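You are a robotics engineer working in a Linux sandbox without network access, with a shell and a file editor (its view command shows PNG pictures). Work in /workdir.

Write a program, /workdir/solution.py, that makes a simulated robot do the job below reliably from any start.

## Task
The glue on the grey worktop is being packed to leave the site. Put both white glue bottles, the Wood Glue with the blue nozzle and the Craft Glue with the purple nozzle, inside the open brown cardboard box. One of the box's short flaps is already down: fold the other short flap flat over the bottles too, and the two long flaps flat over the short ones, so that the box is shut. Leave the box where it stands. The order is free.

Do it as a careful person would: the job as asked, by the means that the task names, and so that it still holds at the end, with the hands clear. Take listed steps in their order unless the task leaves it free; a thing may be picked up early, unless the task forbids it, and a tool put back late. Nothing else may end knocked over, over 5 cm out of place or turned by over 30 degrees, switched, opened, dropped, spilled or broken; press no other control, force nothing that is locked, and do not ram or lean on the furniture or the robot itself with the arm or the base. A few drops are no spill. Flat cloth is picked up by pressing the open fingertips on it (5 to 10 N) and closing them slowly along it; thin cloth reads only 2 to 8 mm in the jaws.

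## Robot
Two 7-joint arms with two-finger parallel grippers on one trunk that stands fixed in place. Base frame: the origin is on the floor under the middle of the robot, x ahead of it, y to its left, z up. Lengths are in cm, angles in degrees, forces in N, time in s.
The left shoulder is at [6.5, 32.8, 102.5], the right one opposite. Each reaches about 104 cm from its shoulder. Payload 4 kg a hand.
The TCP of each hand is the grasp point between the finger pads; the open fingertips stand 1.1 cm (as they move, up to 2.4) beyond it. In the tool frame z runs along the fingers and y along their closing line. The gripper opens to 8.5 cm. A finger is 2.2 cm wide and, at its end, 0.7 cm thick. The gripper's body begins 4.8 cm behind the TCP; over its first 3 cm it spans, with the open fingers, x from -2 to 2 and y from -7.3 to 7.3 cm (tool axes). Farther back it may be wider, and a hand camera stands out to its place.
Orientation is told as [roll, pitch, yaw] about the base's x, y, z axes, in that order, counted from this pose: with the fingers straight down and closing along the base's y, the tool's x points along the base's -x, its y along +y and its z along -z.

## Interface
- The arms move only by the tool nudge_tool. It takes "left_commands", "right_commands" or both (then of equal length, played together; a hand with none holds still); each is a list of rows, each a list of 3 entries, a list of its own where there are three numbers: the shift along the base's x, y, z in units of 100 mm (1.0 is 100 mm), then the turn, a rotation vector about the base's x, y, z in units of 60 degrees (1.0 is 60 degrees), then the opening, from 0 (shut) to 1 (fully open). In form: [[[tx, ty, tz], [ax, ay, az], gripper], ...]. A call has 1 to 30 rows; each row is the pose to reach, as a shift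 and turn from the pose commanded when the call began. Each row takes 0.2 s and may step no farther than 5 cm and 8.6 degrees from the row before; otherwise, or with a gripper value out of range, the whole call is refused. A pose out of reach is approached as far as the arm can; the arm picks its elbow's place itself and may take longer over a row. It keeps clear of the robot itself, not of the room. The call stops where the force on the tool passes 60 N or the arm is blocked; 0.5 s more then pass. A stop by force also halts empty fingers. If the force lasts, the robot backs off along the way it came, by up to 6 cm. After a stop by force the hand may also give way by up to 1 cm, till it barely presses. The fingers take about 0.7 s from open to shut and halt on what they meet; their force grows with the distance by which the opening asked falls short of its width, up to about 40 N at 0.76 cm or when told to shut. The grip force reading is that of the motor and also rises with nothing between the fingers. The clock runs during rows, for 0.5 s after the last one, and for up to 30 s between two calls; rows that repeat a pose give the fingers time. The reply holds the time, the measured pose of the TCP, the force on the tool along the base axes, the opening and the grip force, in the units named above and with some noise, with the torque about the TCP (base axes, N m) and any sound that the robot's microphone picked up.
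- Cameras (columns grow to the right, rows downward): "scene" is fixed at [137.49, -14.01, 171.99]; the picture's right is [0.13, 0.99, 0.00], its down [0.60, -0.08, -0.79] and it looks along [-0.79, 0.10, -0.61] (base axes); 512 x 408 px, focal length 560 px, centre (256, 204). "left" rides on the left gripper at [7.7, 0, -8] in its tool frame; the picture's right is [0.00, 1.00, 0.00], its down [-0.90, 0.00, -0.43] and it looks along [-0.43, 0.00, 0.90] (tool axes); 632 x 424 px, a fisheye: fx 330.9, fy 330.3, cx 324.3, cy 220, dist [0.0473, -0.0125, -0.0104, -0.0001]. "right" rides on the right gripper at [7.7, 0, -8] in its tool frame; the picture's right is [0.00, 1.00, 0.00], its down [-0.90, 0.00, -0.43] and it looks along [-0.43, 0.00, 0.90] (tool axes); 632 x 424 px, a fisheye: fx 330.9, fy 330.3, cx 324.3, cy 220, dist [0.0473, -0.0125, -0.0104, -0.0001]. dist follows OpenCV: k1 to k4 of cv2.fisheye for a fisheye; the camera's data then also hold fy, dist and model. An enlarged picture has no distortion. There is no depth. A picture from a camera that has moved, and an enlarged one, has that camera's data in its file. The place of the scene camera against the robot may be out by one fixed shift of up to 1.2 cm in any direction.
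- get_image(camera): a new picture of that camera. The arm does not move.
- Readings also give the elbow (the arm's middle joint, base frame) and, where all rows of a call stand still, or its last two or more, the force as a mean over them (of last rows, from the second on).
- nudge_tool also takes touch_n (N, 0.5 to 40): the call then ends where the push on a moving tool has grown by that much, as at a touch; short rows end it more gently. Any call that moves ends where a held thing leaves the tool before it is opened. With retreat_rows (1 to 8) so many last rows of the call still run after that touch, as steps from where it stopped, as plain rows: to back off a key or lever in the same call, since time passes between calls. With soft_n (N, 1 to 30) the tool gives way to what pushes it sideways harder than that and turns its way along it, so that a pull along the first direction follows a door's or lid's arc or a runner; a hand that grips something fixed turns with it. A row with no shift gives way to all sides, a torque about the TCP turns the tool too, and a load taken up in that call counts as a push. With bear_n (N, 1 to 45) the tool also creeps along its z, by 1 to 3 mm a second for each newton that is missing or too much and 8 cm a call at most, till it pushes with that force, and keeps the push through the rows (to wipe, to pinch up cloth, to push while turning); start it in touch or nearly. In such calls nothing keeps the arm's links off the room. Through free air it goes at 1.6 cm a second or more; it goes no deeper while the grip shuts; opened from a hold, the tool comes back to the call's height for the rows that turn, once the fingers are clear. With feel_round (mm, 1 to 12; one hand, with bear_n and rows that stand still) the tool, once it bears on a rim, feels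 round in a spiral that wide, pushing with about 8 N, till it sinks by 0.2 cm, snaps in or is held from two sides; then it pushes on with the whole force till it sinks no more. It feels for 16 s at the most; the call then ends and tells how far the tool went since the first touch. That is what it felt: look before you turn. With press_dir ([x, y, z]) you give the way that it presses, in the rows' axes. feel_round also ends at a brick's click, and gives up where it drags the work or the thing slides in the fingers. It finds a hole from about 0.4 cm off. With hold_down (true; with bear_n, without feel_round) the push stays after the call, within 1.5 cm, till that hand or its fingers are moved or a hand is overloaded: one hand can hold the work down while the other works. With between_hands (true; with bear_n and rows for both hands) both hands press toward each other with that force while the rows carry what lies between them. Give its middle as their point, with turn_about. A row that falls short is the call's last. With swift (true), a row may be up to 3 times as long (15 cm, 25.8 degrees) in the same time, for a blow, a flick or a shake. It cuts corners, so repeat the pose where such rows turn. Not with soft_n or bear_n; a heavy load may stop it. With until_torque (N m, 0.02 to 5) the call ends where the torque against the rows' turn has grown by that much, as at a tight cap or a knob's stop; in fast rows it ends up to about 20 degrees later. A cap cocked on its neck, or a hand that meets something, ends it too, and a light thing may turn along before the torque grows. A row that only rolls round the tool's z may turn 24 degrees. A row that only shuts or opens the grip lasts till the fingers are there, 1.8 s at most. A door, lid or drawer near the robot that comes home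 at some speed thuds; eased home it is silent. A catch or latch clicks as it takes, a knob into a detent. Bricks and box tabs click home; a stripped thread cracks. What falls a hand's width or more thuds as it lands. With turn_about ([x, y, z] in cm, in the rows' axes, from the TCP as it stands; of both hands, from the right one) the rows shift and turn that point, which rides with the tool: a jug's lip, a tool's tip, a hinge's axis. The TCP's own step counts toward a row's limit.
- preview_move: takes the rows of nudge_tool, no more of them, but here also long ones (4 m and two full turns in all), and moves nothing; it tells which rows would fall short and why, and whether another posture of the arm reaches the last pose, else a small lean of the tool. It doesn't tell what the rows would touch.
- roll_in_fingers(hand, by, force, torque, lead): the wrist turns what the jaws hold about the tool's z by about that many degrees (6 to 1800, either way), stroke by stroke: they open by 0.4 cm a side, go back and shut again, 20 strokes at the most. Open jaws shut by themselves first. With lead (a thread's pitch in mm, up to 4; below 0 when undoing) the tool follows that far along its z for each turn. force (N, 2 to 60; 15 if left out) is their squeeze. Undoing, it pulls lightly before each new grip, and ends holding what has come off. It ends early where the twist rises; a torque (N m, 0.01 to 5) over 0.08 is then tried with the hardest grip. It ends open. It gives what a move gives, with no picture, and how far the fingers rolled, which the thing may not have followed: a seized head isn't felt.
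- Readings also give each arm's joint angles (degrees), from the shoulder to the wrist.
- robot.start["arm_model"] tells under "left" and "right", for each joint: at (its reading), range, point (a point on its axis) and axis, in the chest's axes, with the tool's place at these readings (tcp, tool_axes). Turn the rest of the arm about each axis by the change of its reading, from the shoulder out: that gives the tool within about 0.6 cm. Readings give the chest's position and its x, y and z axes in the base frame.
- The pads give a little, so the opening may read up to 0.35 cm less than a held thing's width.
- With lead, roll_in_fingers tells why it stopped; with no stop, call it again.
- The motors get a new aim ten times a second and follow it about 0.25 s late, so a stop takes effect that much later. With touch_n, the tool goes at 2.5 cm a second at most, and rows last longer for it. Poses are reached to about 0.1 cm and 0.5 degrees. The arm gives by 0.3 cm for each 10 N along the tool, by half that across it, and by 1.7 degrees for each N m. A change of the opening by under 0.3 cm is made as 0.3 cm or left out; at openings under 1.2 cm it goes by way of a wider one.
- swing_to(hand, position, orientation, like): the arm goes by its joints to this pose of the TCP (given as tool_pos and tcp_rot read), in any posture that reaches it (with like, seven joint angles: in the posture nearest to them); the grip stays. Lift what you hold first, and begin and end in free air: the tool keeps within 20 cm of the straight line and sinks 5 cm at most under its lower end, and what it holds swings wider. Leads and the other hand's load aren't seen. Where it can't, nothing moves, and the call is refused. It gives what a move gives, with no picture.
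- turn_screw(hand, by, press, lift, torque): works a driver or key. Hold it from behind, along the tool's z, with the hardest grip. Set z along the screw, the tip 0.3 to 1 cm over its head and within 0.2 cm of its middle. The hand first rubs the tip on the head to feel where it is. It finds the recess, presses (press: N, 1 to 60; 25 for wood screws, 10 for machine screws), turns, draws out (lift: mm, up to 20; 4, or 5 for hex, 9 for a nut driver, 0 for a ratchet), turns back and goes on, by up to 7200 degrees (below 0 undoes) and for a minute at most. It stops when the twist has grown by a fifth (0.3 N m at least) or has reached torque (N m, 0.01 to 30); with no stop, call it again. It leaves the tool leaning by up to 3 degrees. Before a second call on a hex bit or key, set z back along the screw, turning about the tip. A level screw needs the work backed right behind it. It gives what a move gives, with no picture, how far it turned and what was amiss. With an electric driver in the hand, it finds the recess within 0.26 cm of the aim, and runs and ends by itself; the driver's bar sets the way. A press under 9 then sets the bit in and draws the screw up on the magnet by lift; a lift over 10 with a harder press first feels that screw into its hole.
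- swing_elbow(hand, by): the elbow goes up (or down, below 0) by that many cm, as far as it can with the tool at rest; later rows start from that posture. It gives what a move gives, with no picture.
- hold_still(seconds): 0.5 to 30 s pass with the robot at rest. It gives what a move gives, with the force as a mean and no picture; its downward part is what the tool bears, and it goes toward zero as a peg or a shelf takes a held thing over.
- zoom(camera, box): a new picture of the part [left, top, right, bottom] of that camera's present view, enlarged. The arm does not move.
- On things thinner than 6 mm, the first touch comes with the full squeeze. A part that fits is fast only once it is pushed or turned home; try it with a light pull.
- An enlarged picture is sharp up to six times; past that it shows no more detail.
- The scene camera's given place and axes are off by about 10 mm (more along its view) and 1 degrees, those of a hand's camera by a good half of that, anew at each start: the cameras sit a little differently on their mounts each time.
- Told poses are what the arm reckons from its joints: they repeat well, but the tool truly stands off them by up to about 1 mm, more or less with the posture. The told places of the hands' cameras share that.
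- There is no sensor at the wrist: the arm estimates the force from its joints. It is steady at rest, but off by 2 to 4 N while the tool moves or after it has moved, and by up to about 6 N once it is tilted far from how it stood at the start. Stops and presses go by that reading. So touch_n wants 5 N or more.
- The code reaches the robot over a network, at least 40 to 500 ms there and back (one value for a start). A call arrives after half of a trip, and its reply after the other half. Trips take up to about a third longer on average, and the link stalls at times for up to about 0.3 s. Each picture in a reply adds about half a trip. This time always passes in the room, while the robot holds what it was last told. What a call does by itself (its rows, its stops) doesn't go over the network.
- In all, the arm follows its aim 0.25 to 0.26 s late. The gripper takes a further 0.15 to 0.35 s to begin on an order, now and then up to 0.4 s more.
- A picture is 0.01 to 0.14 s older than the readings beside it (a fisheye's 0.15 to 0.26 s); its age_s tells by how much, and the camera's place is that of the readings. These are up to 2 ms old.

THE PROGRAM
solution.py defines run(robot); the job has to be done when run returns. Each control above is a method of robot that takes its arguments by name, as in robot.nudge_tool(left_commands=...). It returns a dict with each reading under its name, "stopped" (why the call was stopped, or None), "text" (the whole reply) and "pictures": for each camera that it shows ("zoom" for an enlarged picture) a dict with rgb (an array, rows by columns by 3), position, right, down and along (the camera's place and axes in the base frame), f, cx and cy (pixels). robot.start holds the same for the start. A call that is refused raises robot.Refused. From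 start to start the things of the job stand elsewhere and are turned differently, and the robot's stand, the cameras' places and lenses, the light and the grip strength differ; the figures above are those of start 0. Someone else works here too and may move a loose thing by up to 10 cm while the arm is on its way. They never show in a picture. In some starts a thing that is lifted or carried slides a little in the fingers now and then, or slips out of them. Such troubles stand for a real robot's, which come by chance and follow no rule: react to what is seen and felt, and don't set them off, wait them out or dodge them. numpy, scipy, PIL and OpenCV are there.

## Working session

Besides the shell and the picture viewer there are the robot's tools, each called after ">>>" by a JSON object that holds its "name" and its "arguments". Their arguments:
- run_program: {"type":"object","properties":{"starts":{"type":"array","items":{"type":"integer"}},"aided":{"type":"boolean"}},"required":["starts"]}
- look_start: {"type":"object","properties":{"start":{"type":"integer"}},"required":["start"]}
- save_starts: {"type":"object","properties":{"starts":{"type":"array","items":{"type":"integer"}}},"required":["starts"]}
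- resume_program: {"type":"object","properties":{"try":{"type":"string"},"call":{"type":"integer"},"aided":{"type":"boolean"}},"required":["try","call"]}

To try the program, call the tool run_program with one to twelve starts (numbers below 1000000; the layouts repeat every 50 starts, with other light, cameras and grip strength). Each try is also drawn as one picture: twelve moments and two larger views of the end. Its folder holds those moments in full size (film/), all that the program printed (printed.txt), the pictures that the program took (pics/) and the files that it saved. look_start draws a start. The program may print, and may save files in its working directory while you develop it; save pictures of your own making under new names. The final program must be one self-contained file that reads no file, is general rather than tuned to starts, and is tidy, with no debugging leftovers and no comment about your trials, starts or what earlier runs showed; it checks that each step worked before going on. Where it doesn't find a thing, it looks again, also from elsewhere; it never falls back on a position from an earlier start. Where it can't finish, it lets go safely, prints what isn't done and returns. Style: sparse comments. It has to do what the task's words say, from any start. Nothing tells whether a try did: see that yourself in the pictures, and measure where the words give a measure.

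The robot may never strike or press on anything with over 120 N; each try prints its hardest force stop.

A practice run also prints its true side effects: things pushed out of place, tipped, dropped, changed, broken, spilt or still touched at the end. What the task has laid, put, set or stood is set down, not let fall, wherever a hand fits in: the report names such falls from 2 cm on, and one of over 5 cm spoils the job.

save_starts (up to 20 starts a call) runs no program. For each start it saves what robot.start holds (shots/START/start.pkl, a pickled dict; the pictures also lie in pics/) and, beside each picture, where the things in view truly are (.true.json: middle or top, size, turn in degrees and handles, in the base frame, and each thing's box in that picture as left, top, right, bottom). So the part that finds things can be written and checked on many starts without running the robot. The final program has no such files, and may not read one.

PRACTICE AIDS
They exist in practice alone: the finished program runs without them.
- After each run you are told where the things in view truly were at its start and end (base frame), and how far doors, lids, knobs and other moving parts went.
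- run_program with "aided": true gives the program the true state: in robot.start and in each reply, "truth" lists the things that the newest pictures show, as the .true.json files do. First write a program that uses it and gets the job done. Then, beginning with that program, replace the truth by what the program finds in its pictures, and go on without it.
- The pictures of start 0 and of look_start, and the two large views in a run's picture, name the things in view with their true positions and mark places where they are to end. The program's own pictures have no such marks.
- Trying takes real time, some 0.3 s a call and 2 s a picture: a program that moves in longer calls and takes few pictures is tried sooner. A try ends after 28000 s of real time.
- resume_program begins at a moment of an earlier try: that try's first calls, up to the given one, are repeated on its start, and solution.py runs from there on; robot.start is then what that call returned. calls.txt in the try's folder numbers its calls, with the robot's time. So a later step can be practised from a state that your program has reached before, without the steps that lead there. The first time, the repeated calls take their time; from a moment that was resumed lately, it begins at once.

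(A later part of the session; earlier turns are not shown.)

View /tmp/m037.png

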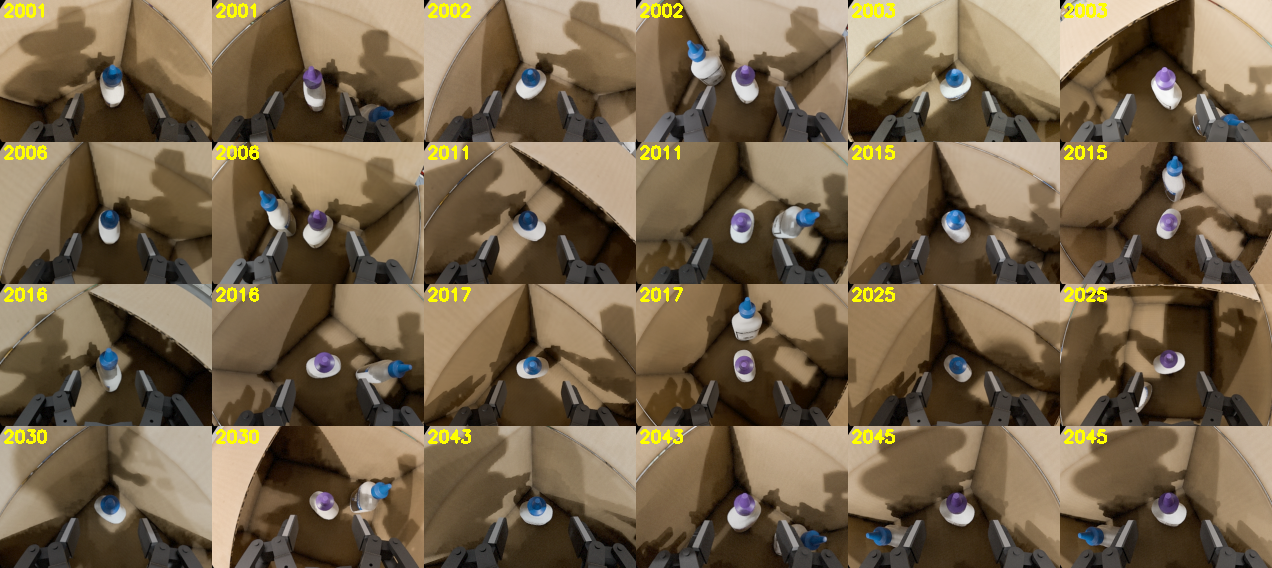

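View /tmp/m037_after.png

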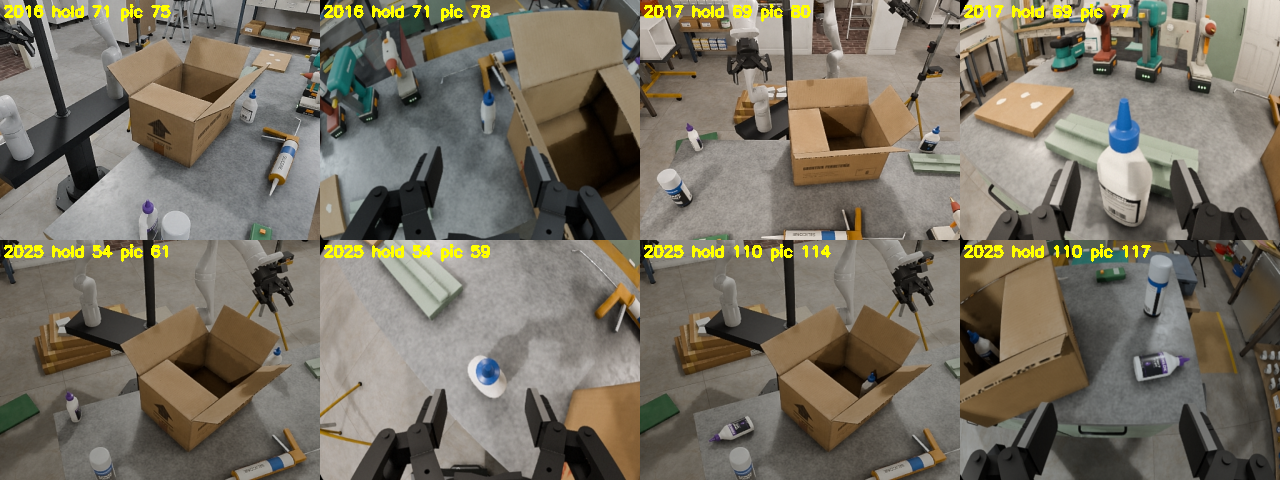

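```bash
cd /workdir/dev; cat > t_end.py <<'E'
import cv2,glob,numpy as np,sys
tiles=[]
for d in sys.argv[1:]:
    t=cv2.resize(cv2.imread(sorted(glob.glob(d+'/film/*.png'))[-1]),(400,300),interpolation=cv2.INTER_AREA)
    cv2.putText(t,d.split('start')[1],(3,290),0,.6,(0,255,255),2); tiles.append(t)
while len(tiles)%4: tiles.append(tiles[0]*0)
cv2.imwrite('/tmp/m_end.png',np.vstack([np.hstack(tiles[i:i+4]) for i in range(0,len(tiles),4)]))
E
python t_end.py ../runs/037_start*; sed -n '50,62p;106,118p' ../runs/037_start2025/calls.txt | cut -c1-150; grep -n "hold_still" -B25 -A40 p5_job.py | sed -n 1,160p
```

```text
50 107.2 s nudge_tool
51 107.3 s get_image
52 109.3 s nudge_tool
53 110.9 s nudge_tool
54 112.6 s hold_still
55 113.6 s nudge_tool
56 114.9 s nudge_tool
57 116.6 s nudge_tool
58 118.2 s nudge_tool
59 118.4 s get_image
60 121.8 s nudge_tool
61 122.0 s get_image
62 122.6 s get_image
106 223.8 s nudge_tool
107 224.0 s get_image
108 224.2 s get_image
109 226.6 s nudge_tool
110 228.2 s hold_still
111 230.1 s nudge_tool
112 235.1 s nudge_tool
113 237.6 s swing_to
114 237.8 s get_image
115 238.4 s get_image
116 243.3 s nudge_tool
117 243.4 s get_image
118 244.8 s nudge_tool
332-                self.hands.must_play(arm, backed(plan.path()[0], plan.STANDOFF))
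333-                return False
334-            plan.bottle = seen
335-            goal = backed(plan.path()[0], distance)
336-            if gaps_to(arm.pose, goal, 0.3, 4.0) > 1:
337-                self.hands.must_play(arm, goal, cm=1.5, **({} if plan.by_cap else {"touch_n": 10}))
338-        return True
339-
340-    def replan(self, name, plan, keep=False, blocked=False):
341-        """The key poses for the rest of the way, from the arm's posture as it is now."""
342-        arm, held = plan.arm, plan.bottle_at(plan.arm.pose)
343-        plan.world = self.world(arm, name).plus([(held.at(-2.5), held.at(-2.0), 2.0)] if blocked else [])
344-        plan.bottle, plan.holding = held, arm.pose
345-        if not (keep and plan.solve(self.rng, 0)) and not plan.solve(self.rng, 1200):
346-            raise Trouble(f"no way on with the {name}")
347-        return list(plan.path()[1:])
348-
349-    def carry(self, name, plan, trail):
350-        """Takes the held bottle to just over its place; gives the height at which it will touch down."""
351-        arm, hands = plan.arm, self.hands
352-        keys, slide, stops = self.replan(name, plan, keep=True), 0.0, 0
353-        while len(keys) > 1:
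354-            goal = shifted(keys[0], slide * UP)
355-            stop = hands.play(arm, goal, cm=1.5, degrees=3.0, **({"touch_n": 12} if len(keys) < 4 else {}))
356-            if stop:
357:                hands.call("hold_still", seconds=1.0)
358-            if not hands.holding(arm):
359-                return None
360-            if arm.width < plan.least_width:
361-                if len(trail) == 1:
362-                    raise Trouble(f"the {name} was gripped badly")
363-                slide = 2.5
364-            if stop and gaps_to(arm.pose, goal, 1.5, 4.0) > 1:
365-                stops += 1
366-            else:
367-                trail.append(arm.pose)
368-                keys.pop(0)
369-            if stops > 4:
370-                raise Trouble(f"the {name} met something on its way")
371-            blocked = stop and stops in (2, 4)
372-            changed = plan.into_box and len(keys) > 2 and not self.check_box(self.eyes.take(arm))
373-            if changed and self.box is plan.world.box:
374-                raise Trouble("a flap may have been knocked")
375-            if blocked or changed:
376-                keys = self.replan(name, plan, blocked=blocked)
377-        return keys[0][2] + slide
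378-
379-    def fetch(self, name, plan):
380-        arm, hands = plan.arm, self.hands
381-        if not self.close_in(name, plan):
382-            return
383-        hands.grip(arm, 0.0)
384-        trail = [arm.pose]
385-        try:
386-            height = self.carry(name, plan, trail)
387-        except SETBACKS:
388-            height = trail[0][2]
389-            hands.play(arm, trail[:0:-1] or arm.pose, cm=1.5, degrees=3.0)
390-        set_down = hands.holding(arm)
391-        if set_down:
392-            hands.lower(arm, height, 3.0)
393-        self.bottles[name], self.evidence[name] = plan.bottle_at(arm.pose), []
394-        hands.grip(arm, plan.open_width)
395-        if set_down:
396-            hands.must_play(arm, backed(arm.pose, 6.0), cm=1.5)
397-        if not set_down or self.glance(name, arm, self.bottles[name]) is None:
```

View /tmp/m_end.png

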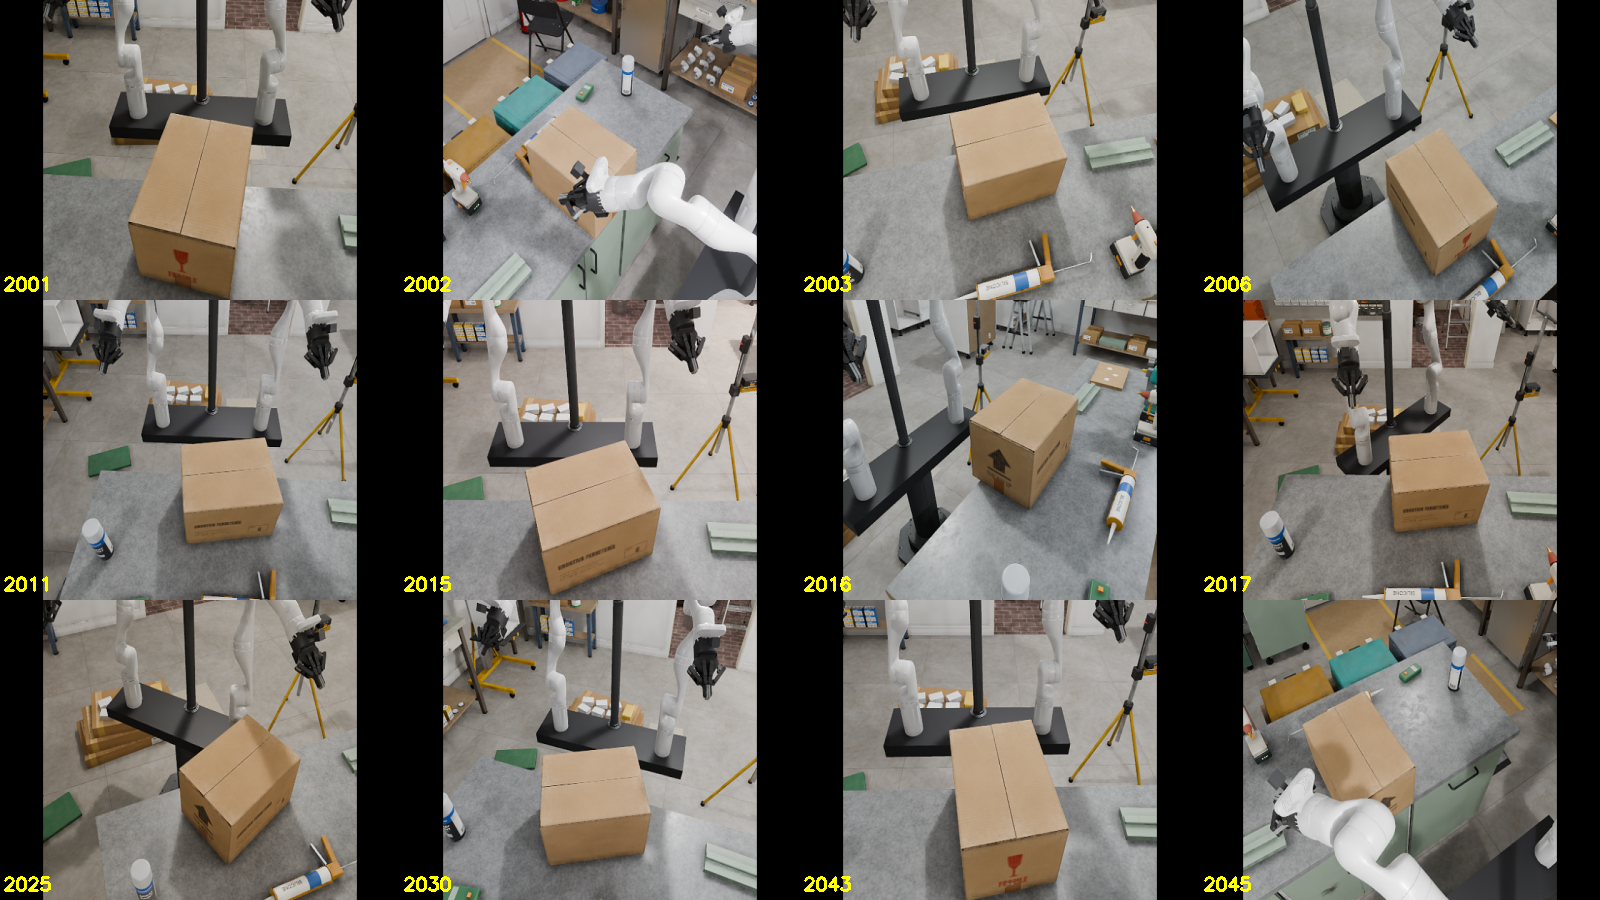

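```bash
cd /workdir; cp solution.py /workdir/dev/final_solution.py; md5sum dev/final_solution.py; sed -n '62,84p' runs/037_start2017/calls.txt; sed -n '379,440p' dev/p5_job.py; ls runs/037_start2017
```

```text
9cd86e53b6cd42805c058385311dc61b  dev/final_solution.py
62 156.6 s nudge_tool
63 156.9 s get_image
64 158.8 s nudge_tool
65 159.1 s get_image
66 161.2 s nudge_tool
67 162.8 s nudge_tool
68 164.6 s nudge_tool
69 166.4 s hold_still
70 169.2 s nudge_tool
71 171.0 s nudge_tool
72 175.5 s nudge_tool
73 179.3 s nudge_tool
74 183.5 s nudge_tool
75 185.3 s nudge_tool
76 187.2 s nudge_tool
77 187.5 s get_image
78 194.8 s nudge_tool
79 197.8 s swing_to
80 198.1 s get_image
81 206.7 s nudge_tool
82 211.3 s nudge_tool
83 215.5 s nudge_tool
84 215.8 s get_image
    def fetch(self, name, plan):
        arm, hands = plan.arm, self.hands
        if not self.close_in(name, plan):
            return
        hands.grip(arm, 0.0)
        trail = [arm.pose]
        try:
            height = self.carry(name, plan, trail)
        except SETBACKS:
            height = trail[0][2]
            hands.play(arm, trail[:0:-1] or arm.pose, cm=1.5, degrees=3.0)
        set_down = hands.holding(arm)
        if set_down:
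            hands.lower(arm, height, 3.0)
        self.bottles[name], self.evidence[name] = plan.bottle_at(arm.pose), []
        hands.grip(arm, plan.open_width)
        if set_down:
            hands.must_play(arm, backed(arm.pose, 6.0), cm=1.5)
        if not set_down or self.glance(name, arm, self.bottles[name]) is None:
            self.expect_fall(name)

    def let_go(self):
        """Sets down whatever a hand still holds."""
        for arm in filter(self.hands.holding, self.arms):
            self.hands.lower(arm, self.box.support(arm.pose[:3]) + CAP_HEIGHT, CAP_HEIGHT - 3)
            self.hands.grip(arm, FULL_OPENING)
            self.hands.play(arm, backed(arm.pose, 6.0), cm=1.5, touch_n=10)

    def expect_fall(self, name):
        """The bottle is somewhere below where it was last held, and may have hit the other."""
        middle = self.bottles[name].at(7.0)
        self.bottles[name] = Bottle([*middle[:2], self.box.support(middle) + CAP_HEIGHT])
        self.unsure |= {other for other, bottle in self.bottles.items()
                        if other == name or not self.packed(other) and np.linalg.norm((bottle.cap - middle)[:2]) < 30}

    def drag(self, name, plan):
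        arm, hands = plan.arm, self.hands
        hands.grip(arm, 0.0)
        self.go(arm, plan.path()[0])
        if not self.check_box() or self.glance(name, arm, plan.bottle) is None:
            return
        plan.bottle = self.bottles[name]
        _, over, first, last, _ = plan.path()
        hands.must_play(arm, over, cm=1.5, touch_n=10)
        hands.lower(arm, first[2], 2.0)
        hands.play(arm, np.r_[last[:2], arm.pose[2], last[3:]], cm=0.8, bear_n=8, press_dir=[0, 0, -1])
        self.bottles[name] = Bottle(plan.bottle.cap + (arm.pose - first)[:3] * [1, 1, 0], plan.bottle.axis)
        self.unsure.add(name)
        self.drags[name] += 1
        hands.must_play(arm, np.r_[arm.pose[:2], over[2] + 2, arm.pose[3:]])

    def pack(self):
        setbacks = 0
        for _ in range(30):
            try:
                self.let_go()
                self.review_box()
                self.find_bottles()
                if self.eyes.doubted:
                    continue
                names = [name for name in self.bottles if not self.packed(name)]
                if not names:
calls.txt
film
film.png
pics
printed.txt
solution.py
```

```bash
cd /workdir; cmp solution.py runs/037_start2017/solution.py && echo same; cat > solution.py <<'E'
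def run(robot):
    s = robot.start
    print(s["stopped"], {k: v for k, v in s.items() if "gripper" in k or "tool_pos" in k or "contact" in k})
E
```

```text
same
```

>>> {"name": "resume_program", "arguments": {"try": "037_start2017", "call": 68}}

```text
start 2017: the program ran to its end; ended at 165 s after 0 calls; force stops 0; side effects: glue bottle is still touched; picture: runs/038_start2017/film.png
truly, at the start (base frame, cm): glue bottle middle [90.5, -21.5, 98.7], turned 22.0 degrees; cardboard box middle [59.8, -33.0, 101.3], turned 51.0 degrees; glue bottle middle [7.9, -74.7, 98.7], turned 158.0 degrees; cardboard box right flap middle [73.6, -15.7, 118.7], turned to 30.1 degrees (shut -90.0, open 60.0); cardboard box back flap middle [45.3, -21.4, 118.0], turned to 45.2 degrees (shut -90.0, open 60.0); cardboard box front flap middle [74.3, -44.5, 118.0], turned to 45.2 degrees (shut -90.0, open 60.0); cardboard box left flap middle [52.4, -42.2, 112.7], turned to -90.0 degrees (shut -90.0, open 60.0)
truly, at the end (base frame, cm): glue bottle middle [90.5, -21.5, 100.0], turned 22.0 degrees; cardboard box middle [59.8, -33.0, 101.3], turned 51.0 degrees; glue bottle middle [7.9, -74.7, 98.7], turned 158.0 degrees; cardboard box right flap middle [73.6, -15.7, 118.7], turned to 30.1 degrees (shut -90.0, open 60.0); cardboard box back flap middle [45.3, -21.4, 118.0], turned to 45.2 degrees (shut -90.0, open 60.0); cardboard box front flap middle [74.3, -44.5, 118.0], turned to 45.2 degrees (shut -90.0, open 60.0); cordless glue gun trigger middle [111.9, -34.5, 104.0], slid to -0.0 (shut 0.0, open 1.6); piece of cornice with a glued bead middle [99.0, 1.4, 91.7], turned -138.0 degrees; cordless glue gun middle [112.3, -34.8, 103.1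], turned 50.0 degrees; cordless brad nailer safety nose middle [120.3, -15.4, 110.6], slid to -0.0 (shut 0.0, open 0.8); cordless glue gun battery middle [113.9, -36.3, 92.3], turned 50.0 degrees; cordless glue gun switch middle [115.7, -37.7, 112.0], slid to 0.0 (shut 0.0, open 1.2); sealant gun rod middle [98.1, -49.5, 92.7], slid to 0.0 (shut 0.0, open 13.5); cardboard box left flap middle [52.4, -42.2, 112.7], turned to -90.0 degrees (shut -90.0, open 60.0); cordless brad nailer trigger middle [125.7, -22.1, 105.1], slid to -0.0 (shut 0.0, open 0.7); sealant gun trigger middle [84.4, -53.7, 91.8], slid to -0.0 (shut 0.0, open 2.8)
truly, parts that move: cardboard box right flap turns from -90 (shut) to 60 (open) degrees: 30.1 at the start, 30.1 to 30.1 on the way, 30.1 at the end; cardboard box back flap turns from -90 (shut) to 60 (open) degrees: 45.2 at the start, 45.2 to 45.2 on the way, 45.2 at the end; cardboard box front flap turns from -90 (shut) to 60 (open) degrees: 45.2 at the start, 45.2 to 45.2 on the way, 45.2 at the end; cardboard box left flap turns from -90 (shut) to 60 (open) degrees: -90 at the start, -90 to -90 on the way, -90 at the end; sealant gun trigger slides from 0 (shut) to 28 (open) mm: -0 at the start, -0 to -0 on the way, -0 at the end; cordless glue gun trigger slides from 0 (shut) to 16 (open) mm: -0 at the start, -0 to -0 on the way, -0 at the end; sealant gun rod slides from 0 (shut) to 135 (open) mm: 0 at the start, 0 to 0 on the way, 0 at the end; cordless brad nailer safety nose slides from 0 (shut) to 8 (open) mm: -0 at the start, -0 to -0 on the way, -0 at the end
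stopped in row 3 (left hand): the arm was blocked; the commanded pose is now the measured one {'left_tool_pos': [90.08, -20.91, 105.9], 'left_contact_force': [2.3, -0.7, -2.4], 'left_gripper_width': 2.91, 'left_gripper_force': 34.8, 'right_tool_pos': [40.38, -57.11, 138.98], 'right_contact_force': [-1.2, -0.3, 1.8], 'right_gripper_width': 8.51, 'right_gripper_force': 0.1}
```

>>> {"name": "resume_program", "arguments": {"try": "037_start2025", "call": 53}}

```text
start 2025: the program ran to its end; ended at 111 s after 0 calls; force stops 0; side effects: glue bottle is still touched; picture: runs/039_start2025/film.png
truly, at the start (base frame, cm): glue bottle middle [16.7, 71.7, 98.7], turned -43.0 degrees; cardboard box middle [48.3, 48.9, 101.3], turned 157.0 degrees; glue bottle middle [74.8, 6.8, 98.7], turned -150.0 degrees; cardboard box right flap middle [27.9, 57.4, 118.7], turned to 30.1 degrees (shut -90.0, open 60.0); cardboard box back flap middle [41.2, 31.8, 118.0], turned to 45.2 degrees (shut -90.0, open 60.0); cardboard box front flap middle [55.4, 66.0, 118.0], turned to 45.2 degrees (shut -90.0, open 60.0); cardboard box left flap middle [59.2, 44.3, 112.7], turned to -90.0 degrees (shut -90.0, open 60.0); sealant gun trigger middle [53.7, 84.4, 91.8], slid to -0.0 (shut 0.0, open 2.8); sealant gun middle [63.5, 77.4, 92.1], turned 45.0 degrees
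truly, at the end (base frame, cm): glue bottle middle [16.7, 71.7, 98.8], turned -45.0 degrees; cardboard box middle [48.3, 48.9, 101.3], turned 157.0 degrees; glue bottle middle [74.8, 6.8, 98.7], turned -150.0 degrees; cardboard box right flap middle [27.9, 57.4, 118.7], turned to 30.1 degrees (shut -90.0, open 60.0); cardboard box back flap middle [41.2, 31.8, 118.0], turned to 45.2 degrees (shut -90.0, open 60.0); cardboard box front flap middle [55.4, 66.0, 118.0], turned to 45.2 degrees (shut -90.0, open 60.0); piece of cornice with a glued bead middle [-1.4, 99.0, 91.7], turned -48.0 degrees; sealant gun trigger middle [53.7, 84.4, 91.8], slid to -0.0 (shut 0.0, open 2.8)
truly, parts that move: cardboard box right flap turns from -90 (shut) to 60 (open) degrees: 30.1 at the start, 30.1 to 30.1 on the way, 30.1 at the end; cardboard box back flap turns from -90 (shut) to 60 (open) degrees: 45.2 at the start, 45.2 to 45.2 on the way, 45.2 at the end; cardboard box front flap turns from -90 (shut) to 60 (open) degrees: 45.2 at the start, 45.2 to 45.2 on the way, 45.2 at the end; cardboard box left flap turns from -90 (shut) to 60 (open) degrees: -90 at the start, -90 to -90 on the way, -90 at the end; sealant gun trigger slides from 0 (shut) to 28 (open) mm: -0 at the start, -0 to -0 on the way, -0 at the end; sealant gun rod slides from 0 (shut) to 135 (open) mm: 0 at the start, 0 to 0 on the way, 0 at the end
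stopped in row 3 (left hand): the held thing left the tool; the commanded pose is now the measured one {'left_tool_pos': [16.57, 71.29, 107.84], 'left_contact_force': [-0.7, -1.1, -0.5], 'left_gripper_width': 1.48, 'left_gripper_force': 30.6, 'right_tool_pos': [47.03, -41.7, 139.06], 'right_contact_force': [-0.5, 1.6, 0.6], 'right_gripper_width': 8.51, 'right_gripper_force': 0.0}
```

>>> {"name": "resume_program", "arguments": {"try": "037_start2025", "call": 109}}

```text
start 2025: the program ran to its end; ended at 235 s after 0 calls; force stops 0; side effects: glue bottle is still touched; picture: runs/040_start2025/film.png
truly, at the start (base frame, cm): glue bottle middle [16.7, 71.7, 98.7], turned -43.0 degrees; cardboard box middle [48.3, 48.9, 101.3], turned 157.0 degrees; glue bottle middle [74.8, 6.8, 98.7], turned -150.0 degrees; cardboard box right flap middle [27.9, 57.4, 118.7], turned to 30.1 degrees (shut -90.0, open 60.0); cardboard box back flap middle [41.2, 31.8, 118.0], turned to 45.2 degrees (shut -90.0, open 60.0); cardboard box front flap middle [55.4, 66.0, 118.0], turned to 45.2 degrees (shut -90.0, open 60.0); cardboard box left flap middle [59.2, 44.3, 112.7], turned to -90.0 degrees (shut -90.0, open 60.0); sealant gun trigger middle [53.7, 84.4, 91.8], slid to -0.0 (shut 0.0, open 2.8); sealant gun middle [63.5, 77.4, 92.1], turned 45.0 degrees
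truly, at the end (base frame, cm): glue bottle middle [16.3, 74.0, 98.8], turned -41.0 degrees; cardboard box middle [50.2, 50.1, 101.4], turned 153.0 degrees; glue bottle middle [61.8, 34.5, 128.1], turned -135.0 degrees; cardboard box right flap middle [28.2, 61.2, 116.2], turned to 60.0 degrees (shut -90.0, open 60.0); cardboard box back flap middle [41.3, 32.6, 116.6], turned to 60.0 degrees (shut -90.0, open 60.0); cardboard box front flap middle [58.9, 67.2, 117.3], turned to 53.6 degrees (shut -90.0, open 60.0); cardboard box left flap middle [60.8, 44.7, 112.8], turned to -90.0 degrees (shut -90.0, open 60.0); lid middle [93.3, 32.5, 107.3], turned 135.0 degrees; spray can middle [93.3, 32.5, 98.9], turned 135.0 degrees
truly, parts that move: cardboard box right flap turns from -90 (shut) to 60 (open) degrees: 30.1 at the start, 30.1 to 60 on the way, 60 at the end; cardboard box back flap turns from -90 (shut) to 60 (open) degrees: 45.2 at the start, 45.2 to 60 on the way, 60 at the end; cardboard box front flap turns from -90 (shut) to 60 (open) degrees: 45.2 at the start, 45.2 to 53.6 on the way, 53.6 at the end; cardboard box left flap turns from -90 (shut) to 60 (open) degrees: -90 at the start, -90 to -90 on the way, -90 at the end; sealant gun trigger slides from 0 (shut) to 28 (open) mm: -0 at the start, -0 to -0 on the way, -0 at the end; cordless glue gun trigger slides from 0 (shut) to 16 (open) mm: -0 at the start, -0 to -0 on the way, -0 at the end; sealant gun rod slides from 0 (shut) to 135 (open) mm: 0 at the start, 0 to 0 on the way, 0 at the end
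None {'left_tool_pos': [60.74, 35.23, 122.59], 'left_contact_force': [-2.0, 0.6, -5.0], 'left_gripper_width': 6.36, 'left_gripper_force': 28.5, 'right_tool_pos': [47.04, -41.68, 139.05], 'right_contact_force': [-0.5, 1.7, 0.7], 'right_gripper_width': 8.51, 'right_gripper_force': 0.0}
```

>>> {"name": "resume_program", "arguments": {"try": "037_start2016", "call": 70}}

```text
start 2016: the program ran to its end; ended at 128 s after 0 calls; force stops 0; side effects: glue bottle is still touched; picture: runs/041_start2016/film.png
truly, at the start (base frame, cm): glue bottle middle [89.5, 29.9, 98.7], turned 159.0 degrees; cardboard box middle [68.3, 8.6, 101.3], turned 88.0 degrees; glue bottle middle [84.3, -40.4, 98.7], turned 100.0 degrees; cardboard box right flap middle [69.0, 30.7, 118.7], turned to 30.1 degrees (shut -90.0, open 60.0); cardboard box back flap middle [49.8, 9.2, 118.0], turned to 45.2 degrees (shut -90.0, open 60.0); cardboard box front flap middle [86.8, 8.0, 118.0], turned to 45.2 degrees (shut -90.0, open 60.0); cardboard box left flap middle [67.9, -3.2, 112.7], turned to -90.0 degrees (shut -90.0, open 60.0)
truly, at the end (base frame, cm): glue bottle middle [88.4, 31.2, 98.8], turned 158.0 degrees; cardboard box middle [68.3, 8.6, 101.3], turned 88.0 degrees; glue bottle middle [84.3, -40.4, 98.7], turned 100.0 degrees; cardboard box right flap middle [69.0, 30.7, 118.7], turned to 30.1 degrees (shut -90.0, open 60.0); cardboard box back flap middle [49.8, 9.2, 118.0], turned to 45.2 degrees (shut -90.0, open 60.0); cardboard box front flap middle [86.8, 8.0, 118.0], turned to 45.2 degrees (shut -90.0, open 60.0); sealant gun trigger middle [102.6, 21.7, 91.8], slid to -0.0 (shut 0.0, open 2.8); sealant gun rod middle [109.4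, 34.4, 92.7], slid to 0.0 (shut 0.0, open 13.5); cordless glue gun trigger middle [108.5, 54.7, 104.0], slid to -0.0 (shut 0.0, open 1.6); cordless glue gun middle [109.0, 54.7, 103.1], turned 95.0 degrees; sealant gun middle [104.6, 9.8, 92.1], turned 0.0 degrees; cordless glue gun switch middle [113.5, 55.1, 112.0], slid to 0.0 (shut 0.0, open 1.2); cordless glue gun battery middle [111.2, 54.9, 92.3], turned 95.0 degrees; cordless glue gun stick middle [118.7, 55.6, 109.2], slid to -0.0 (shut 0.0, open 5.5); cardboard box left flap middle [67.9, -3.2, 112.7], turned to -90.0 degrees (shut -90.0, open 60.0); piece of cornice with a glued bead middle [74.0, 71.0, 91.7], turned -93.0 degrees
truly, parts that move: cardboard box right flap turns from -90 (shut) to 60 (open) degrees: 30.1 at the start, 30.1 to 30.1 on the way, 30.1 at the end; cardboard box back flap turns from -90 (shut) to 60 (open) degrees: 45.2 at the start, 45.2 to 45.2 on the way, 45.2 at the end; cardboard box front flap turns from -90 (shut) to 60 (open) degrees: 45.2 at the start, 45.2 to 45.2 on the way, 45.2 at the end; cardboard box left flap turns from -90 (shut) to 60 (open) degrees: -90 at the start, -90 to -90 on the way, -90 at the end; cordless brad nailer safety nose slides from 0 (shut) to 8 (open) mm: -0 at the start, -0 to -0 on the way, -0 at the end; cordless glue gun trigger slides from 0 (shut) to 16 (open) mm: -0 at the start, -0 to -0 on the way, -0 at the end; sealant gun trigger slides from 0 (shut) to 28 (open) mm: -0 at the start, -0 to -0 on the way, -0 at the end; sealant gun rod slides from 0 (shut) to 135 (open) mm: 0 at the start, 0 to 0 on the way, 0 at the end
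stopped in row 4 (left hand): the held thing left the tool; the commanded pose is now the measured one {'left_tool_pos': [86.91, 33.62, 107.03], 'left_contact_force': [2.6, 1.1, -1.0], 'left_gripper_width': 0.0, 'left_gripper_force': 30.2, 'right_tool_pos': [47.06, -41.68, 139.02], 'right_contact_force': [-2.4, -0.4, -2.2], 'right_gripper_width': 8.52, 'right_gripper_force': 0.1}
```

```bash
cd /workdir; cp dev/final_solution.py solution.py; md5sum solution.py
```

```text
9cd86e53b6cd42805c058385311dc61b  solution.py
```

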